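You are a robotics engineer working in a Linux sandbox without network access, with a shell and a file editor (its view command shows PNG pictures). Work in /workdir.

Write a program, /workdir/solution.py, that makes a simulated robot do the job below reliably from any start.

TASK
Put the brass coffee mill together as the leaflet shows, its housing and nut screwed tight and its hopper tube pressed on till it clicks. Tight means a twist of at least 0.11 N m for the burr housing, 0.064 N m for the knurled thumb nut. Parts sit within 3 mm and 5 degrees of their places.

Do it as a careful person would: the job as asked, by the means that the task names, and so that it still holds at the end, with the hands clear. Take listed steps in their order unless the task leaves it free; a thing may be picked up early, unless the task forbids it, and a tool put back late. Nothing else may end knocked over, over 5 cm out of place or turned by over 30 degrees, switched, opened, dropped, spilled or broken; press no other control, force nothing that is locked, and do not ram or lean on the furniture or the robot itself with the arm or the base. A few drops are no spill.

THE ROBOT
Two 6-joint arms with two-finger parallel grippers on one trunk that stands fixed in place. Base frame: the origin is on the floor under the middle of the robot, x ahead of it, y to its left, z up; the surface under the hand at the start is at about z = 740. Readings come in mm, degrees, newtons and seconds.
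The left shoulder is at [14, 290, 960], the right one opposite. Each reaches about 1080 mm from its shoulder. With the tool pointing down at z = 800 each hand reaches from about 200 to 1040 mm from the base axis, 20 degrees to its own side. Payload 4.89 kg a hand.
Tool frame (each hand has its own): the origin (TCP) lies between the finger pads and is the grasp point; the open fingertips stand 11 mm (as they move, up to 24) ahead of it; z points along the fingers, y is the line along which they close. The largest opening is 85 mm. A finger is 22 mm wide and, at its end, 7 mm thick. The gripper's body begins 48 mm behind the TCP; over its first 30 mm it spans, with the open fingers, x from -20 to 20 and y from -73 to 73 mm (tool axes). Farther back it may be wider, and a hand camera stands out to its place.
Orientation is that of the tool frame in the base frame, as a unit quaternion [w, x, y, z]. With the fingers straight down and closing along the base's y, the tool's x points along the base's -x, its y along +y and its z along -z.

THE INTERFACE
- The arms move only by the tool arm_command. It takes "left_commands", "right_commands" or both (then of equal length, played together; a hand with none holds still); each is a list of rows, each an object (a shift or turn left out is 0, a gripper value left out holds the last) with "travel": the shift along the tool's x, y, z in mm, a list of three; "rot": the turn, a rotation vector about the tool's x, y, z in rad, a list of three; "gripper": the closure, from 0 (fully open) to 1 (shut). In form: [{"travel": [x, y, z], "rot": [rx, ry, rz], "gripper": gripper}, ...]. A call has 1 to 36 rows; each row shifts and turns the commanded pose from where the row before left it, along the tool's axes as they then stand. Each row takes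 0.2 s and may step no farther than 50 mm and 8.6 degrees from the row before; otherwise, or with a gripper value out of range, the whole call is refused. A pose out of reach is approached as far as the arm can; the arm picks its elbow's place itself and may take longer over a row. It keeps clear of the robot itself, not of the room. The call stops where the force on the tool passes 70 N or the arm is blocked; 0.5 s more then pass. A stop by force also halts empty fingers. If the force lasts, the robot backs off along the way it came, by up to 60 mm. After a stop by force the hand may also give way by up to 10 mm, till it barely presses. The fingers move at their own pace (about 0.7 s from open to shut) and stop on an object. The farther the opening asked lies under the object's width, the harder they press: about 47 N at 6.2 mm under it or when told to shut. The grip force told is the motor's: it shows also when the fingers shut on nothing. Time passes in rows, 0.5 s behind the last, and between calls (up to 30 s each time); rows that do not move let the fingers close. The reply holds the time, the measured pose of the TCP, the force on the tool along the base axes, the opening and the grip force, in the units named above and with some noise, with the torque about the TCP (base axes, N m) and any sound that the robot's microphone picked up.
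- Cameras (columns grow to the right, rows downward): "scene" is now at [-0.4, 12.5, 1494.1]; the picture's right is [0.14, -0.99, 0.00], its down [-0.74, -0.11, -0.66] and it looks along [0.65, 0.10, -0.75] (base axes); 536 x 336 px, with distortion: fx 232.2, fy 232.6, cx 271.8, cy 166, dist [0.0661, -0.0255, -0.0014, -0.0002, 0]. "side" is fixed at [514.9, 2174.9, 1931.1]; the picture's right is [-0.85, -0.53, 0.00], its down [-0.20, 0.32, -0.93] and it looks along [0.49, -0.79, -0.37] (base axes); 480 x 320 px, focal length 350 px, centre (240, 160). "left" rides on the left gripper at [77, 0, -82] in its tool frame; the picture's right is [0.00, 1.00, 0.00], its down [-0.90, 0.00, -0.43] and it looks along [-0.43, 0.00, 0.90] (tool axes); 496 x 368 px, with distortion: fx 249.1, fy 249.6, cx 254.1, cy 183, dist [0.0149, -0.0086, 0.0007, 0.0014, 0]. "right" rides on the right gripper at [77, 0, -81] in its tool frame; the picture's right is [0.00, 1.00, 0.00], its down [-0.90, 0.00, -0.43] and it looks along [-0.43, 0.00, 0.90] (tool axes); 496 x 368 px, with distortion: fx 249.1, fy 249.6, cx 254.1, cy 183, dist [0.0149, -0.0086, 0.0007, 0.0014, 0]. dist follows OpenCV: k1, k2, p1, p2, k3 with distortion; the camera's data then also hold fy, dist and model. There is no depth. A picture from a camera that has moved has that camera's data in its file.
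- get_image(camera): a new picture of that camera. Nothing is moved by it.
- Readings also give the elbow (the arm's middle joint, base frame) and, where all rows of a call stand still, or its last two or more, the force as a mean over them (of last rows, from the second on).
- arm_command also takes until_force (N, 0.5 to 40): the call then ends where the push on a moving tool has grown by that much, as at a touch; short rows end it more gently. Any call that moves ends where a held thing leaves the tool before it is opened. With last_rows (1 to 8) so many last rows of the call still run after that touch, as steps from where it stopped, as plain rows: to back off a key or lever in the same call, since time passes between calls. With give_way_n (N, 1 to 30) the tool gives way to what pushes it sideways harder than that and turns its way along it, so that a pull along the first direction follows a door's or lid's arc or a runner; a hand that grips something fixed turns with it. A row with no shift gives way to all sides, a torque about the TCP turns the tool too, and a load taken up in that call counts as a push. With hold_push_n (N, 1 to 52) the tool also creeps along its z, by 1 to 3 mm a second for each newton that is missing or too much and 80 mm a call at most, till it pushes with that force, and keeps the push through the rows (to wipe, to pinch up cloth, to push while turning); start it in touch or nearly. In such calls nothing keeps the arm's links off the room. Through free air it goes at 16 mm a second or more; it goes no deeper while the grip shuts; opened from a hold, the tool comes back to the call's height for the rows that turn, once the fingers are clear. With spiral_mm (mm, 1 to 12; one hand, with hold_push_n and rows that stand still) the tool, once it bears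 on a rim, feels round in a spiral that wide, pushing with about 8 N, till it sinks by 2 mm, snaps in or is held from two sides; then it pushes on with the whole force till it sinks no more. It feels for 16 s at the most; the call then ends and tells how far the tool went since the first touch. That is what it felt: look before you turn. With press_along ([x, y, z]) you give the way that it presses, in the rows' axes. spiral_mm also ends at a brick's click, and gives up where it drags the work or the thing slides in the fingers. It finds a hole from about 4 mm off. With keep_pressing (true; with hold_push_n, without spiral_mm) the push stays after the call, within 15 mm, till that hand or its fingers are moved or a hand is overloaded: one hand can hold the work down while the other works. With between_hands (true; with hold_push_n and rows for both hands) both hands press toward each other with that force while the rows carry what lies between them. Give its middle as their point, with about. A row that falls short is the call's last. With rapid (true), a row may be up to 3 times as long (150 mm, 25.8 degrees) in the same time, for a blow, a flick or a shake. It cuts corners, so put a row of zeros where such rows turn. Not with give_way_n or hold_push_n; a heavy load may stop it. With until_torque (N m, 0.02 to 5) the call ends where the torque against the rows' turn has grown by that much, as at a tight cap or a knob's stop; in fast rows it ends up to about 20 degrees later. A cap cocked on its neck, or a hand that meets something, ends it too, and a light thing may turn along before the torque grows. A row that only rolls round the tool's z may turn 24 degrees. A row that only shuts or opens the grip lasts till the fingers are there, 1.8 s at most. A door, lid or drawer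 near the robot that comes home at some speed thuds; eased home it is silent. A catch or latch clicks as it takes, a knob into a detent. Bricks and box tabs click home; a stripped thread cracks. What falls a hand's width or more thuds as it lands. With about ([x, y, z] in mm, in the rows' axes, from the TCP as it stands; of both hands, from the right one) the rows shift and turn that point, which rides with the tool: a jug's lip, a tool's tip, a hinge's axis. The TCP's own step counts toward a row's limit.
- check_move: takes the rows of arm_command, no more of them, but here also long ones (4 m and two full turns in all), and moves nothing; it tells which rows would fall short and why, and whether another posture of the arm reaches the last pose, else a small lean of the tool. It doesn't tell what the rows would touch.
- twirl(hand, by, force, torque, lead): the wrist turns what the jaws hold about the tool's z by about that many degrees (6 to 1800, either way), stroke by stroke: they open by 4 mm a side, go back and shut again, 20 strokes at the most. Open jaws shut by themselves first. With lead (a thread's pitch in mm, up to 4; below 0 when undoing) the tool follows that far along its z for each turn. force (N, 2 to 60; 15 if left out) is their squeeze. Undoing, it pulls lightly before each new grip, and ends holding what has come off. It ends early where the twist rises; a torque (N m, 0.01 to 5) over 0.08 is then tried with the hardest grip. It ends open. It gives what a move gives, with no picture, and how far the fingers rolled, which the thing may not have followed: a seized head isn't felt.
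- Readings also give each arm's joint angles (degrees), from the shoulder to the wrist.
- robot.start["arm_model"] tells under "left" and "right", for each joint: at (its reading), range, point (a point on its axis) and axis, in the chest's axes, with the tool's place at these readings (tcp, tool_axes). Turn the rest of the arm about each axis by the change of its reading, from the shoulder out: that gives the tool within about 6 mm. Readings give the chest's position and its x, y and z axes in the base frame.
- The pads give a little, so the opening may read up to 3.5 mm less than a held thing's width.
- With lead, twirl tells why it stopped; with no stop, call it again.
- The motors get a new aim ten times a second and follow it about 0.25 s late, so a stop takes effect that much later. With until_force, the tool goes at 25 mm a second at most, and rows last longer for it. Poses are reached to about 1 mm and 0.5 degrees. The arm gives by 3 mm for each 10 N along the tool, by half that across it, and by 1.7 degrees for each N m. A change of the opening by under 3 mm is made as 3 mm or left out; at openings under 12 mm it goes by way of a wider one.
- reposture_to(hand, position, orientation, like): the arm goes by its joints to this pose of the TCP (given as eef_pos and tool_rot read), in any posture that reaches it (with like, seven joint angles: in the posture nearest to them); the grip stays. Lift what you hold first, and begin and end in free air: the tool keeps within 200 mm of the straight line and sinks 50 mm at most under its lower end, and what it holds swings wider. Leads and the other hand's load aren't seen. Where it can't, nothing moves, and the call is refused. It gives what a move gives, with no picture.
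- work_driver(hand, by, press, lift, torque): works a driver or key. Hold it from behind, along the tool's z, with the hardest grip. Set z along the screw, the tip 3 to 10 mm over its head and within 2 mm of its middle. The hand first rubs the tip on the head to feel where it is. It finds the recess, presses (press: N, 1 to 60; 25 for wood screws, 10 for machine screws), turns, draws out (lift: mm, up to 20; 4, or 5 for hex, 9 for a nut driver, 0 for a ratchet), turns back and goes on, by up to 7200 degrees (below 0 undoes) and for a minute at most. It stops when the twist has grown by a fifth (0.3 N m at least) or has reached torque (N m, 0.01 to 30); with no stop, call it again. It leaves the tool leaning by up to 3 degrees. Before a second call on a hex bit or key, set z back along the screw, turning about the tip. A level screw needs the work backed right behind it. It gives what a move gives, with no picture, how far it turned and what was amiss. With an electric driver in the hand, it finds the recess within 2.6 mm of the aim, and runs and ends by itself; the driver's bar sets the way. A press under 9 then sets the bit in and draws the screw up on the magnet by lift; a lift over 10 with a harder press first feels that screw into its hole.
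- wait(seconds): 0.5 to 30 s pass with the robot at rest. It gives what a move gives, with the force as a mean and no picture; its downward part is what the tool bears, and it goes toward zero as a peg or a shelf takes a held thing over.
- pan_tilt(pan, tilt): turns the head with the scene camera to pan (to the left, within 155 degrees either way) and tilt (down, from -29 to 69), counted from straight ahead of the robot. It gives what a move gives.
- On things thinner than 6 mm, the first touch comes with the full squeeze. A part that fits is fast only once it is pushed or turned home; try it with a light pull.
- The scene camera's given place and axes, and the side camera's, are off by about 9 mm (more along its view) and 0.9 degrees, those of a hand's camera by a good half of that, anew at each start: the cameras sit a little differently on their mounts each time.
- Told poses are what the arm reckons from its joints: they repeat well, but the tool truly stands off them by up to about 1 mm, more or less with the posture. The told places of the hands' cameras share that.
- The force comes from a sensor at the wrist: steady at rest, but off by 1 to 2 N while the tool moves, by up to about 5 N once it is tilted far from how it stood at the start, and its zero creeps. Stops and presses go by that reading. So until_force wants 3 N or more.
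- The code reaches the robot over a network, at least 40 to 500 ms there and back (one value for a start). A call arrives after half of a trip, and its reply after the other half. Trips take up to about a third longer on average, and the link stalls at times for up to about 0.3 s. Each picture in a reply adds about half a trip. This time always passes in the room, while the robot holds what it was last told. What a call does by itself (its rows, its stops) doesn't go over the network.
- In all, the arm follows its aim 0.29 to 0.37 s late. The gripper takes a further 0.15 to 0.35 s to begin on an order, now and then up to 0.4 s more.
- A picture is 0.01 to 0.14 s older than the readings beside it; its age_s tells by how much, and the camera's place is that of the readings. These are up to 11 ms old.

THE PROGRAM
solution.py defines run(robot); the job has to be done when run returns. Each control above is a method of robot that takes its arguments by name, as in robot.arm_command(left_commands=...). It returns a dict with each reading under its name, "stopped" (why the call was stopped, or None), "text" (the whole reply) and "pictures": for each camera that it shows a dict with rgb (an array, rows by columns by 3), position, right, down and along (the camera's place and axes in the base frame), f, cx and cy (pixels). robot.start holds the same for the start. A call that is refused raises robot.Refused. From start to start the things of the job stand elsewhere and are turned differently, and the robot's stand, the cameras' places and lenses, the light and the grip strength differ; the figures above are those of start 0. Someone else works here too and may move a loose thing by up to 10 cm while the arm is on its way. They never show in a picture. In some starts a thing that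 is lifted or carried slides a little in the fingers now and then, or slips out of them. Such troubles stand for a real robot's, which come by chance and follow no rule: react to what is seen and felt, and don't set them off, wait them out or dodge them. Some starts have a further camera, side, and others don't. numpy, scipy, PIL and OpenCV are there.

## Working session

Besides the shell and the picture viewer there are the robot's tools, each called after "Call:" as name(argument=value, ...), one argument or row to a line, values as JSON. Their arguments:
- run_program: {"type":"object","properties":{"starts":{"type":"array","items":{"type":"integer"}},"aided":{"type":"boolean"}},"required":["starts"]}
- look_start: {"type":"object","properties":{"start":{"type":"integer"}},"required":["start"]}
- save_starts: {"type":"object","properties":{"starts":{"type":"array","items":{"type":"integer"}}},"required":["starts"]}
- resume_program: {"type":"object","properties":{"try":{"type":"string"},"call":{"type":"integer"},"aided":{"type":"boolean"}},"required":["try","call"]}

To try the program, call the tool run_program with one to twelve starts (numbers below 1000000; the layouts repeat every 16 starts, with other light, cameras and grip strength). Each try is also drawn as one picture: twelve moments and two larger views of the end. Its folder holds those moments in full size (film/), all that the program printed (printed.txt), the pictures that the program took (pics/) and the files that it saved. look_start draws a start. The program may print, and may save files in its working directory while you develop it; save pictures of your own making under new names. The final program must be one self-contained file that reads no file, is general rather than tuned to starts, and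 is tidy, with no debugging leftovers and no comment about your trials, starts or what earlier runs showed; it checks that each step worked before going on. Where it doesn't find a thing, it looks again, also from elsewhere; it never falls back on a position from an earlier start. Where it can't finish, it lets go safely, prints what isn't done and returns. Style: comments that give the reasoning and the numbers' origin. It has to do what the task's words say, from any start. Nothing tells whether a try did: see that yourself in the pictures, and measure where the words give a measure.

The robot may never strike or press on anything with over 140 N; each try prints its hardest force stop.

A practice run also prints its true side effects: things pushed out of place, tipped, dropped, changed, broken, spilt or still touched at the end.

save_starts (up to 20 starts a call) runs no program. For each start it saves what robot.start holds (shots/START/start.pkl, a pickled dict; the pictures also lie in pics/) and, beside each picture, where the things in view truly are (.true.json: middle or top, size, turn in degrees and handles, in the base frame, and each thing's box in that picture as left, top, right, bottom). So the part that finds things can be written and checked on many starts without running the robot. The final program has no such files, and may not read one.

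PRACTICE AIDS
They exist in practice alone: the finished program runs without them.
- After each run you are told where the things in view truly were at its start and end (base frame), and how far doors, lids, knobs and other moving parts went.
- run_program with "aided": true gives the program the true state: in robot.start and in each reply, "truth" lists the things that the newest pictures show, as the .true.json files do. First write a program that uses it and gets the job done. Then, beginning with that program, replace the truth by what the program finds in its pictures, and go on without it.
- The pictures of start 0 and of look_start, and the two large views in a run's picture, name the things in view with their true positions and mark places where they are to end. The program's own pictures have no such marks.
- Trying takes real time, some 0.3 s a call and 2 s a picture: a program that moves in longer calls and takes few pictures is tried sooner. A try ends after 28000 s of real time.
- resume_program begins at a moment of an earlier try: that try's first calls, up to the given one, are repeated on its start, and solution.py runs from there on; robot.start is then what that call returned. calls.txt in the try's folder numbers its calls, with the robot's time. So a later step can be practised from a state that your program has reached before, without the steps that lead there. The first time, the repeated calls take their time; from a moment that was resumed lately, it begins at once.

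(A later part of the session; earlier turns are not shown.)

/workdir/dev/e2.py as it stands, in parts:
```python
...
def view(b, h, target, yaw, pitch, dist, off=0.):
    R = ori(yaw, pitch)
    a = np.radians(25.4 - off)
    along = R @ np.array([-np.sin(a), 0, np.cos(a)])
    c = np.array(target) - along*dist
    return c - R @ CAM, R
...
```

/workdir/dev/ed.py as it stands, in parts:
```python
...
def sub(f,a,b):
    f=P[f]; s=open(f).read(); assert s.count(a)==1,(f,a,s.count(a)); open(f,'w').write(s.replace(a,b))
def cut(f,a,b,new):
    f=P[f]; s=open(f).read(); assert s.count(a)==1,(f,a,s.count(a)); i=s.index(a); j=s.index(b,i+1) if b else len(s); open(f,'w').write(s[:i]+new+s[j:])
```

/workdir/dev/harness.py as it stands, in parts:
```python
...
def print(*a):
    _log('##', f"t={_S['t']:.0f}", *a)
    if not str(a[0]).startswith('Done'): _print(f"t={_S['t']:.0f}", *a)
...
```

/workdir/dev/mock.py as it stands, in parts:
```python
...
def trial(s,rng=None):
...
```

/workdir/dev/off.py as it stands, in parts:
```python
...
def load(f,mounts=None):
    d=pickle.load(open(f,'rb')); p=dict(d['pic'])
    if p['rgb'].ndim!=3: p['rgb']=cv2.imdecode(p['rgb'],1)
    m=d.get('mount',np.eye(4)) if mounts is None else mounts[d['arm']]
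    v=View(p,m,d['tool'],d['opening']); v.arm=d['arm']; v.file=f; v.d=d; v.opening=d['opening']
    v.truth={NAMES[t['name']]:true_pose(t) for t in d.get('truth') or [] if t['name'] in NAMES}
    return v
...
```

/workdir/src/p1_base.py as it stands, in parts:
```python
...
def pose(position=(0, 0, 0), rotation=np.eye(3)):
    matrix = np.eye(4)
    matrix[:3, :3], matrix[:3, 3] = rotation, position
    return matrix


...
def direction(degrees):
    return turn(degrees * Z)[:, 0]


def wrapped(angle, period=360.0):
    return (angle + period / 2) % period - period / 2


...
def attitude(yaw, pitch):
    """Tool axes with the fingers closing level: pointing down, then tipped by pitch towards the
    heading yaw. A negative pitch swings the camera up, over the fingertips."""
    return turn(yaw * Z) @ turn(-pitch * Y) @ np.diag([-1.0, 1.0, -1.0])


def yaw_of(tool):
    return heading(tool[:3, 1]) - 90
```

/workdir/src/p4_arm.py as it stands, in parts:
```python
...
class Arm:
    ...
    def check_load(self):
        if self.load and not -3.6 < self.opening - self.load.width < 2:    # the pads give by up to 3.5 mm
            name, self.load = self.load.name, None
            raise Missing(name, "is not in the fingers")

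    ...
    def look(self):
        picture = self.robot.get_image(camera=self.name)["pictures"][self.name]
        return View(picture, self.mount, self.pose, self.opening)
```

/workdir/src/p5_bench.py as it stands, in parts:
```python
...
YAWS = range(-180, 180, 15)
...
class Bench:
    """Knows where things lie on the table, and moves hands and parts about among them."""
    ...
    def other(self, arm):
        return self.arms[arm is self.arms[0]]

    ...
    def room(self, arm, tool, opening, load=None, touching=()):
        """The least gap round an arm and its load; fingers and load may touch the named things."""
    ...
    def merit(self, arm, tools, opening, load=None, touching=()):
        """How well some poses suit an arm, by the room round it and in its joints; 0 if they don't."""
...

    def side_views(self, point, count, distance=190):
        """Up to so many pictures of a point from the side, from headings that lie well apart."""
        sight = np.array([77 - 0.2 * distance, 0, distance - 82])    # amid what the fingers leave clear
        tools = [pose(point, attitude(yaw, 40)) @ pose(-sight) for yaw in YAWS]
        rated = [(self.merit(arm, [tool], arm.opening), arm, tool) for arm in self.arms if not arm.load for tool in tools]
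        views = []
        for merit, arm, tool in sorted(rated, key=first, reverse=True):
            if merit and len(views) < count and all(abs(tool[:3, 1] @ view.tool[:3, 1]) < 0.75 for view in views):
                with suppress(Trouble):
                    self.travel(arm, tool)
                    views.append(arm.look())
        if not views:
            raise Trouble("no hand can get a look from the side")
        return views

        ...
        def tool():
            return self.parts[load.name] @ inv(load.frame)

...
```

```bash
cd /workdir && cat src/p6*
```

```text
# ------------------------------------------------------------------------------ the assembly

# Till they are fastened, housing and nut rest on their threads, and the tube on its catch.
REST = {**SEAT, "housing": 40.5, "tube": 62.5, "nut": 171.5}
# The narrow places that each part passes on its way down: what it has to be centred on, the
# height on the part of the opening that meets it, and the heights of the part's underside where
# they meet and where it is through. Ring and lid slide the last bit by themselves.
# A push of 4 N does not tip a part in the fingers; the spindle needs more, so that the funnel of
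# its bush can shift the mill under it.
Passage = namedtuple("Passage", "guide level edge past push", defaults=[4])
PASSAGES = {
    "housing": [Passage("body", 0, 45, 40.5)],
    "spindle": [Passage("body", 0, 52, 39, 10)],
    "ring": [Passage("tip", 0, 175, 150), Passage("body", 0, 69, 65)],
    "tube": [Passage("tip", 60, 116, 85), Passage("body", 0, 69, 62.5)],
    "lid": [Passage("tip", 15, 160, 141), Passage("body", 0, 136, 133)],
    "crank": [Passage("tip", 0, 175, 169), Passage("square", 0, 162, 151)],
    "nut": [Passage("tip", 0, 175, 171.5)],
}
# Where to try next when a part lands on an edge: places (most of them across the closing line,
# as that is how a part slides), or turns for the crank's square.
SIDESTEPS = np.vstack([np.zeros(3), circle(0.8, 0, 6), circle(1.7, 0, 2), circle(2.6, 0, 2)])
SQUARE_TURNS = [0] + [sign * angle for angle in range(5, 46, 5) for sign in (1, -1)]
# How far a part in the fingers is searched for: slid down (mm) and tipped (degrees). Seen along its
# axis, only a wide part shows its height, and only a long one its tilt.
SLIPS = {"housing": (21, 0), "spindle": (56, 24), "ring": (14, 0), "tube": (28, 9), "lid": (14, 0),
         "crank": (0, 0), "nut": (0, 0)}
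KNOB_ANGLE = 16    # between the crank and the middle of two shut fingers that touch its knob
STROKE = 320.0    # of the wrist's 350 degrees


class Assembly(Bench):
    def __init__(self, robot):
        super().__init__(robot)
        self.mill = "cup"    # the name of the shape that the mill's body has so far
        self.square = 0j     # the votes on how the spindle's square is turned, as four times the angle
        self.remedies = cycle([self.straighten, self.bring])    # for a part that sits askew

    @property
    def riders(self):
        """The parts on the mill that are still kept track of by themselves."""
        return [name for name, frame in self.parts.items() if placed(frame, CORNERS[name])[:, 2].min() > TABLE + 25]

    @property
    def on_mill(self):
        return [self.mill] + self.riders

    @property
    def axis(self):
        """The foot of the mill's axis."""
        return np.append(self.parts[self.mill][:2, 3], TABLE)

    # Recovering

    def persist(self, step, *arguments):
        """Runs a step, and after a trouble runs it again from how things then are."""
        troubles = []
        while len(troubles) < 9:
            try:
                if troubles:
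                    print(f"Trying again: {troubles[-1]}.")
                    self.recover(troubles[-1], list(map(str, troubles)).count(str(troubles[-1])) > 1)
                return step(*arguments)
            except Trouble as trouble:
                troubles.append(trouble)
        raise troubles[-1]

    def recover(self, trouble, recurring):
        near = max(self.arms, key=lambda arm: norm(arm.aim[:3, 3] - arm.home[:3, 3])).pose[:3, 3]
        for arm in self.arms:
            if not arm.load:
                arm.release(arm.opening)
        if any(arm.station is not arm.home for arm in self.arms):
            self.park()
        if not isinstance(trouble, Missing):
            for arm in self.arms:    # a fresh grip; that is a last resort for the spindle, which cannot stand
                if arm.load and (recurring or arm.load.name != "spindle"):
                    self.unload(arm)
        elif trouble.name not in self.riders:    # set_on looks after those
            self.find(trouble.name, near)
            self.centre_riders()

    def centre_riders(self):
        for name in self.riders:
            self.parts[name] = shifted(self.parts[name], (self.axis - self.parts[name][:3, 3]) * [1, 1, 0])

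    # Measuring

    def spot_mill(self, view):
        self.parts[self.mill] = pose(self.axis)
        self.spot(view, self.mill, 10)
        self.centre_riders()
        return self.axis

    def spot_spindle(self, view):
        """Measures how the spindle leans in its bush, till the tube's hub steadies it, and how its
        square is turned. That is faint in one picture, but stays the same, so all close ones vote."""
        if "spindle" not in self.riders:
            return
        frame, others = self.parts["spindle"], self.hiding("spindle")
        reach = 2 if HEIGHT[self.mill] > SEAT["lid"] else 8
        end, support = locate(view, SHAPES["spindle"][2:], [frame], reach, (3, 3, 0, 0, 0, 0), others)
        if support < SEEN:
            return
        foot, tip = self.axis + SEAT["spindle"] * Z, placed(end, HEIGHT["spindle"] * Z)
        if norm(view.pose[:3, 3] - tip) < 150:
            self.square *= 0.8
            for yaw in np.arange(0, 90, 7.5):
                frame = pose(foot, leaning(tip - foot) @ turn(yaw * Z))
                flats = Contour(view, SHAPES["spindle"][1:2], frame, others + [(SHAPES["spindle"], frame)])
                self.square += flats.support()[0] * np.exp(4j * np.radians(yaw))
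        self.parts["spindle"] = pose(foot, leaning(tip - foot) @ turn(np.angle(self.square, deg=True) / 4 * Z))

    def spot_load(self, arm, views):
        """Measures the part in the fingers, where it can slide, and tip about the closing line."""
        name, across = arm.load.name, arm.pose[:3, 1]
        slide, tip = SLIPS[name]
        ahead, up = np.cross(across, Z), bool(slide) * Z
        play = np.block([[np.array([2 * ahead, 0.5 * across, up]), np.zeros((3, 3))], [np.zeros(3), across]])
        fingers = [(finger_shape(arm.opening), arm.pose)]
        guesses = [turned(shifted(arm.held, -drop * Z), angle * across, arm.pose[:3, 3])
                   for drop in range(0, slide + 1, 7) for angle in np.unique(np.linspace(-tip, tip, 13))]
        frame, support = locate(views[0], SHAPES[name], guesses, 5, play, fingers, axes=(ahead, up))
        sunk = arm.held[2, 3] - frame[2, 3]
        if support < SEEN or (sunk > 8 and name != "spindle"):
            raise Trouble(f"the {name} has moved in the fingers")
        if len(views) > 1:
            frame = refine([Contour(view, SHAPES[name], frame, fingers) for view in views], frame, (2, 2, 1, 1, 1, 0))
        elif sunk < 1.5:    # that is within the error of a single picture
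            frame = shifted(frame, sunk * Z)
        arm.load = arm.load._replace(frame=inv(arm.pose) @ frame)

    def views_of_load(self, arm):
        """Pictures that show the part in the fingers beside the mill. The spindle's top hides its
        pin from the hand that holds it, so the other hand looks; its best view of a tilt comes first."""
        if arm.load.name != "spindle":
            return [arm.look()]
        arm.station = arm.aim
        views = self.side_views((self.axis + placed(arm.held, HEIGHT["spindle"] * Z)) / 2, 3, 240)
        self.travel(self.other(arm), self.other(arm).home)
        arm.station = arm.home
        arm.check_load()
        return sorted(views, key=lambda view: abs(view.tool[:3, 1] @ arm.aim[:3, 1]))

    def sits(self, name, height):
        """Whether a look from the side shows a part on the mill to be down at that height."""
        view, = self.side_views(self.axis + (height + HEIGHT[name] / 2 - 10) * Z, 1)
        self.spot_mill(view)
        frame = at_height(self.parts[name], TABLE + height)
        lifts = np.arange(SEAT[name] - height - 3, 15, 0.5)
        # The first two solids leave out the crank's knob, which sags.
        support = Contour(view, SHAPES[name][:2], frame, self.hiding(name)).support(np.outer(lifts, Z))
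        lift = lifts[support.argmax()] if support.max() > SEEN else np.nan
        slack = 6 if name == "spindle" else 2.5    # the spindle's lean looks like a lift
        self.parts[name] = shifted(frame, lift * Z) if abs(lift) > slack else frame
        return lift <= slack

    # Setting a part on the mill

    def approach(self, arm, load):
        """The best tool pose beside the mill, from which the camera sees it past the load; None
        if the arm cannot set the load on from any side."""
        crank = load.name == "crank"
        best = 0, None
        for yaw in heading(self.parts["spindle"][:3, 0]) + np.arange(0, 360, 90) if crank else YAWS:
            seated = pose(self.axis, turn(yaw * Z)) @ inv(load.frame)
            way = [shifted(seated, height * Z) for height in (SEAT[load.name], self.top() - TABLE + 40)]
            way += [turned(way[0], angle * Z, self.axis) for angle in (-15, 15) if crank]
            # The crank's own arm would hide a mill that is straight behind it.
            aside = shifted(seated, 75 * direction(yaw_of(seated) + 35 * crank) + max(SEAT[load.name], 80) * Z)
            merit = min(self.merit(arm, way, load.width + 16, None, self.on_mill + [load.name]),
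                        self.merit(arm, [aside, shifted(aside, 80 * Z)], load.width + 16, load, [load.name]))
            best = max(best, (merit, aside), key=first)
        return best[1]

    def top(self):
        return max(placed(self.parts[name], CORNERS[name])[:, 2].max() for name in self.on_mill)

    def fetch(self, name):
        """Takes a part with the camera straight over it, if need be after moving or righting it.
        The spindle cannot be stood on the table, so it is righted in the hand."""
        for _ in range(4):
            frame = self.parts[name]
            if tilt(frame) < 45 or name == "spindle":
                for arm, load in self.ranked(useful_holds(name, frame), self.on_mill if name in self.riders else ()):
                    if self.approach(arm, load) is not None:
                        self.take(arm, load)
                        return arm
            self.shift(name)
        raise Trouble(f"the {name} cannot be brought upright into a hand")

    def guide(self, passage):
        """The point that a passage is centred on."""
        return self.axis if passage.guide == "body" else placed(self.parts["spindle"], HEIGHT["spindle"] * Z)

    def feed(self, arm, passage, rotation):
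        """Lowers the held part through a passage. Where it lands on an edge, it is lifted and its
        lower end swung a little aside; its upper end, which the camera saw, stays."""
        lever = max(HEIGHT[arm.load.name] - passage.level, 25)
        before = passage.edge + 5
        through = min(passage.past + 5, passage.edge - 1.5)    # allows for an unseen slide in the fingers
        trials = product(SIDESTEPS[:1], SQUARE_TURNS) if passage.guide == "square" else product(SIDESTEPS, [0])
        for step, angle in trials:
            step = turn(yaw_of(arm.aim) * Z) @ step
            place = self.guide(passage) + step
            swing = turn(np.degrees(np.cross(step, Z)) / lever + angle * Z)
            start = pose([*place[:2], TABLE + before], swing @ rotation) @ inv(arm.load.frame)
            if arm.posture(start):
                if arm.move(at_height(start, arm.aim[2, 3]), start, speed=25, until_force=6):
                    arm.centre(placed(arm.load.frame, passage.level * Z), place)
                    arm.rise(passage.past - before - 2.5, speed=10, until_force=passage.push)
                height = arm.held[2, 3] - TABLE
                if height < through:
                    return
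                before = max(before, height + 3)
                arm.rise(before - height, speed=40)
        raise Trouble(f"the {arm.load.name} does not go in")

    def bring(self, name):
        """Brings a part to the mill, lowers it into place and lets go."""
        arm = next((arm for arm in self.arms if arm.load), None) or self.fetch(name)
        aside = self.approach(arm, arm.load)
        if aside is None:
            raise Trouble(f"the {arm.name} arm cannot bring the {name} to the mill")
        self.travel(arm, aside)
        # Part and mill are measured in the same pictures, so what is left of the camera's error drops out.
        views = self.views_of_load(arm)
        for view, axis in [(view, self.spot_mill(view)) for view in views]:
            view.told = shifted(view.told, self.axis - axis)
        self.spot_load(arm, views)
        self.spot_spindle(views[0])
        rotation = levelled(arm.held)
        if name == "crank":
            rotation = turn(wrapped(heading(self.parts["spindle"][:3, 0]) - heading(rotation[:, 0]), 90) * Z) @ rotation
        # If it slips out from here on, it may well land on the mill; the next look tells.
        with suppress(Missing):
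            self.travel(arm, pose([*self.guide(PASSAGES[name][0])[:2], self.top() + 10], rotation) @ inv(arm.load.frame))
            if "spindle" in self.riders:    # its tip now shows through the part
                view = arm.look()
                self.spot_load(arm, [view])
                self.spot_spindle(view)
            for passage in PASSAGES[name]:
                self.feed(arm, passage, rotation)
            rotation = levelled(arm.held)
        self.let_go(arm, name, rotation)

    def let_go(self, arm, name, rotation):
        arm.release(GRIPS[name][0])
        self.parts[name] = pose(self.axis + REST[name] * Z, rotation)
        view = arm.look()
        self.spot(view, name, 8)
        self.spot_spindle(view)

    def straighten(self, name):
        """Pinches a cocked part from two sides in turn. That levels and centres it, so that it drops."""
        frame = pose(self.axis + PASSAGES[name][-1].past * Z, levelled(self.parts[name]))
        closing = np.zeros(3)
        for arm, load in self.ranked(holds(name, frame, [PLUMB]), self.on_mill):
            tool = frame @ inv(load.frame)
            if abs(tool[:3, 1] @ closing) < 0.3:
                self.travel(arm, shifted(tool, 45 * Z), load.width + 28)
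                if arm.move(tool, speed=25, until_force=6):
                    arm.jaws(load.width - 3)
                self.let_go(arm, name, frame[:3, :3])
                if closing.any():
                    return
                closing = tool[:3, 1]

    def set_on(self, name):
        """Sees to it that a part rests on the mill as it should."""
        if name not in self.riders:
            self.bring(name)
        if not self.sits(name, REST[name]):
            with suppress(Trouble):
                self.find(name, self.axis)    # it may have fallen off
            if name in self.riders:
                next(self.remedies)(name)
            raise Trouble(f"the {name} did not sit right")

    def join(self, name):
        """From now on a seated part counts as one with the mill's body."""
        del self.parts[name]
        self.parts["mill up to the " + name] = self.parts.pop(self.mill)
        self.mill = "mill up to the " + name

    def fit_loosely(self, name):
        self.set_on(name)
        self.join(name)

    # Fastening

    def overhead(self, name, width, low):
        """The arm that best reaches a part on the mill from straight above, and its hold there."""
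        self.parts[name] = frame = pose(self.parts[name][:3, 3])
        tools = [grasp(placed(frame, low * Z), yaw, 0, width) for yaw in YAWS]
        ranked = self.ranked([(tool, Load(name, inv(tool) @ frame, width)) for tool in tools], self.on_mill)
        if not ranked:
            raise Trouble(f"no hand reaches the {name} from above")
        return ranked[0]

    def screw(self, arm, load, lead, squeeze, pushes, torque):
        """Turns a part clockwise, one stroke for each push, till it twice refuses at that torque."""
        lowest = TABLE + SEAT[load.name] + inv(load.frame)[2, 3]
        for push in pushes:
            if arm.aim[2, 3] < lowest - 0.5:    # the pads creep down, and must not grip what is underneath
                arm.move(at_height(arm.aim, lowest))
            arm.spin(-STROKE / 2 - arm.roll, rest=2)
            zero = arm.force
            arm.jaws(load.width - squeeze)
            arm.bear(push, zero)
            tight = not arm.spin(STROKE - 25, lead, until_torque=torque)
            if tight:
                arm.bear(push, zero)
                tight = not arm.spin(25, roll_speed=10, until_torque=torque)
            arm.release(load.width)
            if tight:
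                return
        raise Trouble(f"the {load.name} does not come tight")

    def check_home(self, name):
        if not self.sits(name, SEAT[name]):
            raise Trouble(f"the {name} is not down on its seat")

    def fit_housing(self):
        """The fingertips grip the spigot and bear on the shoulder under it. The push holds the cup
        still by its friction on the table, some 0.011 N m per N."""
        self.set_on("housing")
        arm, load = self.overhead("housing", 45, 26.5)
        self.reach_for(arm, load)
        self.screw(arm, load, 2.0, 8, (12, 22, 22, 28, 34, 40), 0.16)
        self.check_home("housing")
        self.join("housing")

    def fit_tube(self):
        """Presses on the rim with both fingertips, harder and harder, till the catch clicks."""
        self.set_on("tube")
        arm, load = self.overhead("tube", 42, HEIGHT["tube"] + 3)
        self.travel(arm, shifted(self.parts["tube"] @ inv(load.frame), 20 * Z), load.width)
        self.spot(arm.look(), "tube", 6)
        arm.move(self.parts["tube"] @ inv(load.frame), rest=2)
        zero = arm.force
        for push in range(12, 61, 8):
            arm.bear(push, zero)
            clicked = any("snap" in each.heard for each in self.arms)
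            if clicked:
                break
        arm.ease()
        arm.rise(15)
        if not clicked:
            raise Trouble("the tube does not click")
        self.check_home("tube")
        self.join("tube")

    def crank_stop(self, helper):
        """A pose for the helper's shut fingers just ahead of the knob, so that the spindle cannot
        turn along with the nut."""
        best = 0, None
        for ahead, pitch in product(range(25, 330, 10), (70, 60)):
            bearing = heading(self.parts["crank"][:3, 0]) - ahead
            tool = grasp(self.axis + (KNOB_REACH - 8) * direction(bearing) + (SEAT["crank"] + 4) * Z, bearing + 180, pitch, 0)
            merit = self.merit(helper, [tool, shifted(tool, 60 * Z)], 0, None, ["crank"])
            best = max(best, (merit * (1 - ahead / 1000), tool), key=first)
        if best[1] is None:
            raise Trouble("the second hand cannot get at the crank")
        return best[1]

    def centre_crank(self, arm, load, helper):
        """Tightening leaves the crank 5 degrees askew, at the end of its play on the square. While
        one hand holds the nut, the other closes round the knob where that belongs."""
        fork = turned(helper.aim, (KNOB_ANGLE - 5) * Z, self.axis)
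        if self.merit(helper, [fork, shifted(fork, 45 * Z)], 45, None, ["crank"]):
            arm.jaws(load.width - 2.5)
            helper.rise(45)
            helper.move(shifted(fork, 45 * Z), opening=45)
            if helper.move(fork, speed=25, until_force=5):
                helper.jaws(20)    # the knob is 19 thick
                helper.jaws(45)
            arm.release(load.width)

    def fit_nut(self):
        self.set_on("nut")
        arm, load = self.overhead("nut", 19, 4)
        helper = self.other(arm)
        arm.station = self.parts["nut"] @ inv(load.frame)
        post = self.crank_stop(helper)
        arm.station = arm.home
        self.travel(helper, shifted(post, 45 * Z), 0)
        if not helper.move(post, speed=25, until_force=5):
            raise Trouble("the fingers met something on their way to the crank")
        helper.station = post
        self.reach_for(arm, load)
        # The crank will come round till its knob meets the fingers.
        self.parts["crank"] = pose(self.parts["crank"][:3, 3], turn((yaw_of(post) + 180 + KNOB_ANGLE) * Z))
        # Once the thread has taken, it draws the nut down by itself.
        self.screw(arm, load, 1.0, 2.5, [5, 5] + [0] * 10, 0.11)
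        self.centre_crank(arm, load, helper)
        self.park()
        self.check_home("nut")

    def site_cup(self):
        """The mill is built where both hands reach it and have room."""
        while tilt(self.parts["cup"]) > 45:
            self.shift("cup")
        if stretch(self.axis) > 830 or cdist([self.axis], self.free_spots("cup")).min() > 8:
            self.shift("cup")

    def steps(self):
        return [("find the parts", self.explore),
                ("stand the cup within reach", self.site_cup),
                ("screw the burr housing into the cup", self.fit_housing),
                ("put the spindle in", self.set_on, "spindle"),
                ("put the ring burr in", self.fit_loosely, "ring"),
                ("press the hopper tube on", self.fit_tube),
                ("put the lid on", self.fit_loosely, "lid"),
                ("put the crank on", self.set_on, "crank"),
                ("screw the thumb nut on", self.fit_nut)]


def run(robot):
    assembly = Assembly(robot)
    steps = assembly.steps()
    try:
        while steps:
            assembly.persist(*steps[0][1:])
            print("Done:", steps.pop(0)[0])
    except Trouble as trouble:
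        print(f"Stopped: {trouble}. Not done: {', '.join(map(first, steps))}.")
    assembly.leave()
```

```bash
cd /workdir && cat dev/mock.py dev/mk6.py dev/build.sh dev/ed.py dev/harness.py; cat dev/sec.sh dev/tr.sh
```

```text
# kinematic mock: runs the whole job's planning on true layouts (optionally with parts moved)
exec(open('/workdir/dev/off.py').read())
import json, time
def layout(s):
    T={}
    for d in glob.glob('/workdir/shots/*'):
        if int(d.split('/')[-1])%16==s:
            for f in glob.glob(d+'/pics/*.true.json'):
                for t in json.load(open(f))['things']: T[t['name']]=t
    return {NAMES[n]:true_pose(t) for n,t in T.items() if n in NAMES}
CLOCK=[0]
def setpose(arm,T,q=None):
    r=arm.readings; x,y,z,w=Rotation.from_matrix(T[:3,:3]).as_quat()
    r[arm.name+'_eef_pos']=T[:3,3].copy(); r[arm.name+'_tool_rot']=[w,x,y,z]
    p=arm.posture(T)
    if p is not None: r[arm.name+'_joint angles']=[0]*6+[p[0][5]]
    else: print('    !! out of range',T[:3,3],yaw_of(T),sys._getframe(3).f_code.co_name)
def call(self,control,**a):
    rows=a[self.name+'_commands']; CLOCK[0]+=len(rows)*.2+.9; setpose(self,self.aim); self.stopped=None
    if 'gripper' in rows[0]: self.readings[self.name+'_grip_width']=85.2*(1-rows[0]['gripper'])
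    if 'until_torque' in a or sys._getframe(3).f_code.co_name=='put_down' and 'until_force' in a: self.stopped='x'
Arm.call=call; Arm.look=lambda s:type('V',(),{'told':np.eye(4),'tool':s.pose}); Arm.bear=lambda s,*a:setattr(s,'heard','snap')
def cl(s):
    if s.load: s.readings[s.name+'_grip_width']=s.load.width
Arm.check_load=cl
for n in dir(Assembly):
    if n.startswith('spot'): setattr(Assembly,n,lambda s,*a,**k:s.parts.get(s.mill,np.eye(4))[:3,3])
Assembly.sits=lambda s,n,h:s.side_views(s.axis+(h+HEIGHT[n]/2-10)*Z,1)
_v=Assembly.views_of_load
def _w(s,a):
    V=_v(s,a)
    if a.load.name=='spindle': print([int(wrapped(yaw_of(v.tool)-yaw_of(a.aim),180)) for v in V],end=' ')
    return V
Assembly.views_of_load=_w
def trial(s,rng=None):
    class R: start=pickle.load(open(f'/workdir/shots/{s}/start.pkl','rb')); Refused=OSError
    A=Assembly(R); P=layout(s); P['block']=shifted(P['spindle'],-5*Z)
    xy=np.array([placed(T,MIDDLE[n]) for n,T in P.items()]); front,back=xy[:,0].min()-5,xy[:,0].max()+100
    msg=''
    if rng is not None:
        n=rng.choice([k for k in P if k not in('spindle','block')])
        for _ in range(99):
            T=shifted(P[n],rng.uniform(60,100)*direction(rng.uniform(0,360))); c=placed(T,MIDDLE[n])
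            if front<c[0]<back-50 and min(cdist(placed(T,CLOUD[n]),placed(F,CLOUD[k])).min() for k,F in P.items() if k!=n)>20: P[n]=T; msg=f'{n}->{c[:2]}'; break
    def explore():
        A.park(); nv=[len(A.survey(a)) for a in A.arms]; A.parts=Parts(P); assert nv==[4,4],nv
        A.walls=np.array([(back,y,1005) for y in np.arange(-210,211,10.)+xy[:,1].mean()])
        A.spots=np.array([(x,y,740.) for x in np.arange(front,back-60,10) for y in range(-400,500,10)])
    A.explore=explore; CLOCK[0]=0; t=time.time(); sh=[]; o=A.shift; A.shift=lambda n,*a:(sh.append(n),o(n,*a))[1]
    try:
        for st in A.steps(): st[1](*st[2:])
        A.park(); res='ok'
    except Trouble as e: res=f'FAIL {st[0]}: {e}'
    if res!='ok' or rng is None: print(s,msg,res,A.parts.get(A.mill,np.eye(4))[:2,3],sh,f'{CLOCK[0]:.0f}s cpu {time.time()-t:.0f}',flush=True)
    return A
if __name__=='__main__':
    for s in (map(int,sys.argv[2:]) if sys.argv[2:] else range(16)):
        for k in range(max(1,int(sys.argv[1]))): trial(s,np.random.default_rng(s*100+k) if int(sys.argv[1]) else None)
import sys; A_=sys.argv; sys.argv=['x']; __name__='m'
exec(open('/workdir/dev/mock.py').read())
_t=Bench.travel
def t(self,arm,goal,opening=None):
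    try: return _t(self,arm,goal,opening)
    except Trouble:
        for T in (arm.aim,goal): print(sys._getframe(1).f_code.co_name,arm.name,T[:3,3],yaw_of(T),arm.posture(T) and arm.posture(T)[0],self.room(arm,T,arm.opening,arm.load))
        raise
Bench.travel=t
trial(int(A_[1]),np.random.default_rng(int(A_[2])) if A_[2:] else None)
#!/bin/bash
# build.sh [dev [steps]]
cd /workdir; cat src/p*.py > solution.py
if [ "$1" = dev ]; then echo "STEPS = ${2:-99}" >> solution.py; cat dev/harness.py >> solution.py; fi
python3 -c "compile(open('solution.py').read(),'s','exec')" && wc -l solution.py
P={k:__import__('glob').glob(f'/workdir/src/p{k}_*')[0] for k in range(1,7)}; P['h']='/workdir/dev/harness.py'; P['m']='/workdir/dev/mock.py'
def sub(f,a,b):
    f=P[f]; s=open(f).read(); assert s.count(a)==1,(f,a,s.count(a)); open(f,'w').write(s.replace(a,b))
def cut(f,a,b,new):
    f=P[f]; s=open(f).read(); assert s.count(a)==1,(f,a,s.count(a)); i=s.index(a); j=s.index(b,i+1) if b else len(s); open(f,'w').write(s[:i]+new+s[j:])


# ======== dev harness (never in the final program)
import pickle as _pk, time as _tm, traceback as _tb, sys as _sys
np.set_printoptions(precision=2, suppress=True, linewidth=200)
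_S = {'n': 0, 'calls': 0, 't': 0, 'truth': {}, 'log': None}
_NM = {'mill cup':'cup','burr housing':'housing','burr spindle':'spindle','ring burr':'ring','hopper tube':'tube','domed lid':'lid','mill crank':'crank','knurled thumb nut':'nut','spindle block':'block'}
def _log(*a):
    _S['log'].write(' '.join(map(str, a)) + '\n'); _S['log'].flush()
_print = print
def print(*a):
    _log('##', f"t={_S['t']:.0f}", *a)
    if not str(a[0]).startswith('Done'): _print(f"t={_S['t']:.0f}", *a)
def _P(T): return f"{T[:3,3]} tilt {turn_of(leaning(T[:3,2]))[:2]} hd {heading(T[:3,0]):.1f}"
def _who():
    f = _sys._getframe(2); out = []
    while f and len(out) < 3:
        if f.f_code.co_name not in ('move', 'rise', 'w', '<listcomp>', 'persist'): out.append(f.f_code.co_name)
        f = f.f_back
    return '<'.join(out[:2])
_call = Arm.call
def _c(self, control, **a):
    _call(self, control, **a); r = self.readings; _S['t'] = r['t']; _S['calls'] += 1
    rows = a.get(self.name + '_commands', [])
    T = self.pose
    _log(f"c{_S['calls']} t={r['t']:.1f} {self.name[0]} {_who()} n={len(rows)} p={T[:3,3]} daim={(self.aim-T)[:3,3].round(1)} yaw={yaw_of(T):.1f} q7={self.roll:.0f} w={self.opening} g={r[self.name+'_gripper_force']} F={self.force} Tz={r[self.name+'_torque'][2]}",
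         ('STOP ' + str(self.stopped)[:70]) if self.stopped else '', ('HEARD ' + str(r.get('heard'))) if r.get('heard') else '')
Arm.call = _c
def _look(self):
    r = self.robot.get_image(camera=self.name); p = dict(r['pictures'][self.name]); _S['n'] += 1; _S['calls'] += 1
    v = View(p, self.mount, self.pose, self.opening)
    p['rgb'] = cv2.imencode('.png', np.asarray(p['rgb']))[1]
    who = _who(); job = _S['job']
    _pk.dump({'pic': p, 'arm': self.name, 'tool': self.pose, 'opening': self.opening, 'truth': r.get('truth'), 'mount': self.mount.copy(),
              'parts': dict(job.parts), 'load': self.load and tuple(self.load), 'mill': job.mill}, open(f"v{_S['n']:03d}_{who.split('<')[0]}.pkl", 'wb'))
    tr = [f"{_NM[t['name']]} {t['centre'][:2]} z{t['foot_top_z'][0]:.0f} y{t['yaw']:.0f} t{t['tilt']}" for t in r.get('truth') or []
          if t['name'] in _NM and norm(np.array(t['centre'][:2]) - self.pose[:2, 3]) < 100]
    _log(f"v{_S['n']:03d} {who}", '; '.join(tr).replace('.0', ''), f"sq={np.angle(job.square, deg=True) / 4:.0f}")
    for t in r.get('truth') or []:
        if self.load and _NM.get(t['name']) == self.load.name:
            _log('   inhand', self.load.name, np.array(t['centre']) - placed(self.held, MIDDLE[self.load.name]), 'tilt', t['tilt'])
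    return v
Arm.look = _look
_locate = locate
def locate(view, shape, guesses, *a, **k):
    T, s = _locate(view, shape, guesses, *a, **k)
    who = _who()
    if 'detect' not in who:
        name = next((n for n in SHAPES if SHAPES[n] is shape), '?')
        _log(f"   fit {who} {name} s={s:.2f} {_P(T)} moved {(T - guesses[0])[:3,3]}")
    return T, s
_centre = Arm.centre
def w(self, point, place):
    _centre(self, point, place); _log('   miss', (place - placed(self.pose, point))[:2], 'lean', turn_of(leaning(self.held[:3,2]))[:2])
Arm.centre = w
_sits = Assembly.sits; _support = Contour.support
def w(self, *a): _S['sup'] = _support(self, *a); return _S['sup']
Contour.support = w
def w(self, name, h):
    r = _sits(self, name, h); s = _S['sup']; _log('   sits', name, r, f'lift {SEAT[name] - h - 3 + s.argmax() / 2} s={s.max():.2f} min {s.min():.2f}'); return r
Assembly.sits = w
_detect = detect
def detect(*a, **k):
    F = _detect(*a, **k)
    for n, T in F.items(): _log('   detect', n, _P(T))
    return F
_init = Assembly.__init__
def _i(self, robot): _init(self, robot); _S['job'] = self
Assembly.__init__ = _i
_steps = Assembly.steps
Assembly.steps = lambda self: _steps(self)[:STEPS]
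_run = run
def run(robot):
    _S['log'] = open('log.txt', 'w'); t0 = _tm.process_time()
    try: _run(robot)
    except Exception: print(_tb.format_exc()[-900:])
    for t in robot.get_image(camera='scene').get('truth') or []:
        if t['name'] in _NM: _log('final', _NM[t['name']], t['centre'], t['yaw'], t['tilt'])
    for a in _S['job'].arms: _log('mount', a.name, a.mount[:3, 3], turn_of(a.mount))
    print(f"end cpu {_tm.process_time()-t0:.0f} calls {_S['calls']}")
#!/bin/bash
# sec.sh dir from to keep-part line-regex width
awk "/$2/{f=1} f{print} f&&/$3/{exit}" /workdir/runs/$1/log.txt | grep -E "$5" | python3 -c "
import sys,re
for l in sys.stdin:
    l=re.sub(r' +',' ',l.rstrip()); l=re.sub(r' daim=\[[^]]*\]| q7=\S*| Tz=\S*|stopped in |\((left|right) hand\): |<[a-z_<>]+| hd \S*| moved .*| sq=.*','',l)
    l=re.sub(r'(\d\.\d)\d',r'\1',l); l=l.replace('[ ','[').replace('. ',' ').replace('.]',']').replace(' ]',']').replace('mill up to the ','M-')
    l=re.sub(r'STOP (row \d+)?.*(force|torque|left the|leaves|block).*?( HEARD.*)?$',r'STOP \2\3',l)
    if l[0]=='v': l=' '.join(l.split()[:2])+' '+' '.join(re.findall(r'(?:$4) \[[^;]*',l))
    print(l[:${6:-110}])
"
#!/bin/bash
# tr.sh dir pattern before after [width]
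grep -m1 -B${3:-12} -A${4:-0} "$2" /workdir/runs/$1/log.txt | python3 -c "
import sys,re
keep='${6:-}'
for l in sys.stdin:
    l=re.sub(r' +',' ',l.rstrip()); l=re.sub(r' daim=\[[^]]*\]| q7=\S*| g=\S*| Tz=\S*|stopped in |\((left|right) hand\): |<[a-z_]+| hd \S*','',l)
    l=re.sub(r'(\d\.\d)\d',r'\1',l); l=l.replace('[ ','[').replace('. ',' ').replace('.]',']').replace(' ]',']')
    l=re.sub(r'STOP (row \d+)?.*(force|torque|left the|leaves|block).*?( HEARD.*)?$',r'STOP \2\3',l)
    if l[0]=='v' and keep: l=l[:5]+' '.join(re.findall('(?:'+keep+r') \[[^;]*',l))
    print(l[:${5:-130}])
"
```

```bash
cd /workdir && cat dev/off.py && python3 dev/mk6.py 8
```

```text
# offline helpers: exec the sources, load pickled views
import glob, pickle, sys, os
for _f in sorted(glob.glob('/workdir/src/p*.py')): exec(compile(open(_f).read(), _f, 'exec'))
np.set_printoptions(precision=2, suppress=True, linewidth=170)
NAMES={'mill cup':'cup','burr housing':'housing','burr spindle':'spindle','ring burr':'ring','hopper tube':'tube','domed lid':'lid','mill crank':'crank','knurled thumb nut':'nut','spindle block':'block'}
HT={'cup':45,'housing':33,'spindle':136,'ring':24,'tube':75,'lid':21,'crank':32,'nut':13,'block':19}
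def true_pose(t):
    n=NAMES[t['name']]; R=turn(t['yaw']*Z); c=np.array(t['centre'],float)
    if t['tilt']>45 or n=='tube' and t['foot_top_z'][1]-t['foot_top_z'][0]<60: R=R@turn(90*Y); return pose(c-R[:,2]*HT[n]/2,R)
    c[2]=t['foot_top_z'][0]
    if n=='crank': c-=35.3*R[:,0]
    return pose(c,R)
def load(f,mounts=None):
    d=pickle.load(open(f,'rb')); p=dict(d['pic'])
    if p['rgb'].ndim!=3: p['rgb']=cv2.imdecode(p['rgb'],1)
    m=d.get('mount',np.eye(4)) if mounts is None else mounts[d['arm']]
    v=View(p,m,d['tool'],d['opening']); v.arm=d['arm']; v.file=f; v.d=d; v.opening=d['opening']
    v.truth={NAMES[t['name']]:true_pose(t) for t in d.get('truth') or [] if t['name'] in NAMES}
    return v
def tile(v,contours,half=None,size=420,label='',centre=None,gaps=True):
    px=np.vstack([c.pixels for c in contours]); c=(px.min(0)+px.max(0))/2 if centre is None else np.array(centre,float)
    half=half or (px.max(0)-px.min(0)).max()/2+8; s=size/(2*half)
    A=np.array([[-s,0,size/2+s*c[0]],[0,-s,size/2+s*c[1]]])
    im=cv2.warpAffine((255*(v.rgb[...,::-1]/255)**.8).astype(np.uint8),A,(size,size),flags=cv2.INTER_CUBIC)
    for k,cn in enumerate(contours):
        for p in cn.pixels@A[:,:2].T+A[:,2]: cv2.circle(im,tuple(np.round(p*16).astype(int).tolist()),14,[(255,0,0),(255,0,255),(0,0,255),(255,255,0)][k%4],-1,cv2.LINE_AA,4)
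    cv2.putText(im,label,(3,13),0,.45,(0,255,255),1,cv2.LINE_AA); return im
def sheet(ims,cols,out='/tmp/m.png'):
    H=max(i.shape[0] for i in ims); W=max(i.shape[1] for i in ims); M=np.zeros((-(-len(ims)//cols)*H,cols*W,3),np.uint8)
    for k,im in enumerate(ims): M[k//cols*H:k//cols*H+im.shape[0],k%cols*W:k%cols*W+im.shape[1]]=im
    cv2.imwrite(out,M)
side_views right [ 429.97 -560.03 1059.97] 0.0 [-40.53 -15.55 115.46  99.91  90.   -40.53] 341.97499971074853
side_views right [548.42  80.01 987.67] 15.000000000000014 [ 40.09  22.79 104.82 164.85 105.81  19.73] 8.075597201767586
8  FAIL put the spindle in: no hand can get a look from the side [627. 138.] [] 107s cpu 2
```

```bash
cd /workdir && cat > /tmp/q.py <<'E'
import sys; A_=sys.argv; sys.argv=['x']; __name__='m'
exec(open('/workdir/dev/mock.py').read())
_s=Bench.side_views
def sv(self,point,count,distance=190):
    if count==3:
        h=[a for a in self.arms if a.load][0]; o=self.other(h)
        print('holder',h.name,h.aim[:3,3],yaw_of(h.aim),'point',point)
        sight = np.array([77 - 0.2 * distance, 0, distance - 82])
        for yaw in YAWS:
            T=pose(point, attitude(yaw, 40)) @ pose(-sight)
            print(yaw,T[:3,3].round(),round(self.room(o,T,o.opening),1),end=' | ')
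    return _s(self,point,count,distance)
Bench.side_views=sv
trial(int(A_[1]))
E
python3 /tmp/q.py 8; python3 /tmp/q.py 1; python3 /tmp/q.py 13
```

```text
holder left [622.77  55.91 917.76] -92.97803603931716 point [625.06 100.55 847.99]
-180 [704. 101. 988.] -inf | -165 [702. 121. 988.] -inf | -150 [694. 140. 988.] -inf | -135 [681. 157. 988.] -inf | -120 [665. 169. 988.] -inf | -105 [646. 177. 988.] -inf | -90 [625. 180. 988.] -inf | -75 [605. 177. 988.] -inf | -60 [585. 169. 988.] -69.0 | -45 [569. 157. 988.] -71.5 | -30 [556. 140. 988.] -55.0 | -15 [548. 121. 988.] -55.0 | 0 [546. 101. 988.] -12.2 | 15 [548.  80. 988.] 8.1 | 30 [556.  61. 988.] -4.6 | 45 [569.  44. 988.] -45.5 | 60 [585.  32. 988.] -71.6 | 75 [605.  24. 988.] -80.2 | 90 [625.  21. 988.] -74.6 | 105 [646.  24. 988.] -43.0 | 120 [665.  32. 988.] -42.4 | 135 [681.  44. 988.] -16.9 | 150 [694.  61. 988.] -inf | 165 [702.  80. 988.] -inf | 8  FAIL put the spindle in: no hand can get a look from the side [627. 138.] [] 107s cpu 2
holder right [589.83  48.03 917.72] -200.0002154384842 point [631.83  32.76 847.99]
-180 [711.  33. 988.] -inf | -165 [708.  53. 988.] -inf | -150 [701.  72. 988.] 74.1 | -135 [688.  89. 988.] 58.2 | -120 [671. 101. 988.] 41.1 | -105 [652. 109. 988.] 23.7 | -90 [632. 112. 988.] 6.6 | -75 [611. 109. 988.] -9.7 | -60 [592. 101. 988.] -24.7 | -45 [576.  89. 988.] -45.2 | -30 [563.  72. 988.] -60.2 | -15 [555.  53. 988.] -71.6 | 0 [552.  33. 988.] -45.7 | 15 [555.  12. 988.] -66.6 | 30 [563.  -7. 988.] -64.9 | 45 [576. -23. 988.] -57.3 | 60 [592. -36. 988.] -35.7 | 75 [611. -44. 988.] 12.7 | 90 [632. -47. 988.] -11.2 | 105 [652. -44. 988.] -inf | 120 [671. -36. 988.] -inf | 135 [688. -23. 988.] -inf | 150 [701.  -7. 988.] -inf | 165 [708.  12. 988.] -inf | [79] 1  ok [667.07  19.94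] ['cup', 'tube'] 458s cpu 6
holder right [613.28 -36.41 917.73] -211.9578840510633 point [651.2 -60.1 848. ]
-180 [731. -60. 988.] -inf | -165 [728. -40. 988.] -inf | -150 [720. -20. 988.] -inf | -135 [707.  -4. 988.] 44.6 | -120 [691.   9. 988.] 27.2 | -105 [672.  17. 988.] 10.4 | -90 [651.  19. 988.] -7.0 | -75 [631.  17. 988.] -19.3 | -60 [612.   9. 988.] -42.7 | -45 [595.  -4. 988.] -51.9 | -30 [582. -20. 988.] -75.7 | -15 [575. -40. 988.] -48.1 | 0 [572. -60. 988.] -56.5 | 15 [575. -81. 988.] -71.1 | 30 [ 582. -100.  988.] -68.1 | 45 [ 595. -116.  988.] -66.3 | 60 [ 612. -129.  988.] -28.9 | 75 [ 631. -137.  988.] -inf | 90 [ 651. -139.  988.] -inf | 105 [ 672. -137.  988.] -inf | 120 [ 691. -129.  988.] -inf | 135 [ 707. -116.  988.] -inf | 150 [ 720. -100.  988.] -inf | 165 [728. -81. 988.] -inf | [-88] 13  ok [683.02 -79.99] ['cup', 'tube'] 447s cpu 6
```

```bash
cd /workdir && python3 - <<'E'
exec(open('dev/ed.py').read())
cut(5,"    def side_views(self","        rated = [(self.merit(arm, [tool], arm.opening)",'''    def side_views(self, point, count, distances=(190,)):
        """Up to so many pictures of a point from the side, from headings that lie well apart."""
        # In the tool frame, the point is to lie amid what the fingers leave clear of the picture.
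        tools = [pose(point, attitude(yaw, 40)) @ inv(pose([77 - 0.2 * distance, 0, distance - 82]))
                 for distance in distances for yaw in YAWS]
''')
sub(6,"/ 2, 3, 240)","/ 2, 2, (240, 290))")
sub(6,"""        arm.check_load()
        return sorted(views, key=lambda view: abs(view.tool[:3, 1] @ arm.aim[:3, 1]))
""","""        arm.check_load()
        return sorted(views, key=lambda view: abs(view.tool[:3, 1] @ arm.aim[:3, 1])) + [arm.look()]
""")
sub(6,"""            best = max(best, (merit, aside), key=first)
        return best[1]
""","""            if load.name == "spindle":    # the hand had best lean to its own side, away from the one that looks
                merit *= 2 + arm.side * direction(yaw_of(seated))[1]
            best = max(best, (merit, aside), key=first)
        return best[1]
""")
sub('m',"print([int(wrapped(yaw_of(v.tool)-yaw_of(a.aim),180)) for v in V],end=' ')","print(a.name[0],int(wrapped(yaw_of(a.aim))),[(int(wrapped(yaw_of(v.tool)-yaw_of(a.aim))),int(v.tool[2,3])) for v in V[:-1]],end=' ')")
E
(python3 dev/mock.py 0 0 1 2 3 4 5 6 7 > /tmp/a.txt & python3 dev/mock.py 0 8 9 10 11 12 13 14 15 > /tmp/b.txt; wait; cat /tmp/a.txt /tmp/b.txt)
```

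```text
r -96 [(80, 987), (36, 987)] 0  ok [640.04 -20.04] ['cup', 'tube', 'tube'] 453s cpu 6
r -109 [(109, 1019), (49, 987)] 1  ok [667.07  19.94] ['cup', 'tube'] 464s cpu 7
l 101 [(-116, 1019), (19, 1019)] 2  ok [582.95 -90.01] ['cup', 'tube', 'tube', 'crank'] 495s cpu 7
r -111 [(96, 1019), (51, 1019)] 3  ok [676.95 -89.97] ['cup', 'tube'] 439s cpu 5
r -98 [(99, 987), (23, 987)] 4  ok [616.94  19.97] ['cup', 'tube'] 442s cpu 7
l 88 [(31, 987), (-13, 987)] 5  ok [ 625. -144.] ['tube', 'tube'] 464s cpu 6
r -98 [(83, 1019), (38, 1019)] 6  ok [647.94 -69.97] ['cup', 'tube'] 453s cpu 6
l 80 [(-80, 987), (-5, 987)] 7  ok [572.38  40.02] ['cup', 'tube'] 449s cpu 7
l 57 [(-27, 1019), (17, 1019)] 8  ok [627. 138.] ['tube'] 430s cpu 6
l 100 [(-100, 1019), (-40, 987)] 9  ok [640.95  -0.01] ['cup', 'tube'] 450s cpu 6
l 73 [(-73, 987), (1, 987)] 10  ok [567.93  39.99] ['cup', 'tube'] 430s cpu 7
r -103 [(118, 1019), (-16, 1019)] 11  ok [633.84  69.96] ['cup', 'tube', 'tube'] 481s cpu 7
l 78 [(-63, 1019), (-18, 987)] 12  ok [637.96  40.02] ['cup', 'tube', 'tube', 'crank'] 517s cpu 8
r -61 [(46, 1019), (1, 1019)] 13  ok [683.02 -79.99] ['cup', 'tube'] 458s cpu 6
l 109 [(-94, 987), (-49, 987)] 14  ok [688.05  -0.03] ['cup', 'tube', 'tube'] 497s cpu 6
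l 103 [(-118, 1019), (16, 1019)] 15  ok [614.81 -60.05] ['cup', 'tube'] 448s cpu 6
```

```bash
cd /workdir && sed -i 's|/ 2, 2, (240, 290))|/ 2, 3, (240, 290))|' src/p6_job.py && (python3 dev/mock.py 2 0 1 2 3 4 5 6 7 > /tmp/a.txt & python3 dev/mock.py 2 8 9 10 11 12 13 14 15 > /tmp/b.txt; wait; cat /tmp/a.txt /tmp/b.txt | grep -o "[0-9]* [a-z]*->.*FAIL.*\|!!.*"; cat /tmp/a.txt /tmp/b.txt | grep -c .; cat /tmp/a.txt | head -c 900); dev/build.sh dev
```

```text
1
r -95 [(80, 1019), (36, 987), (-24, 1019)] r -96 [(80, 987), (36, 987), (-24, 1019)] r -109 [(109, 1019), (49, 987), (-9, 1019)] r -109 [(109, 1019), (49, 987), (-9, 1019)] l 101 [(-116, 1019), (-26, 1019), (19, 1019)] l 101 [(-116, 1019), (-26, 1019), (19, 1019)] r -111 [(96, 1019), (51, 1019), (-9, 987)] r -111 [(96, 1019), (51, 1019), (-9, 987)] r -98 [(99, 987), (-35, 987), (23, 987)] r -98 [(99, 987), (-36, 987), (23, 987)] l 88 [(-103, 1019), (31, 987), (-13, 987)] l 88 [(-103, 1019), (31, 987), (-13, 987)] r -98 [(83, 1019), (38, 1019), (-21, 1019)] r -98 [(83, 1019), (38, 1019), (-21, 1019)] l 80 [(-80, 987), (55, 987), (-5, 987)] l 79 [(-79, 987), (55, 987), (-4, 987)] 1753 solution.py
```

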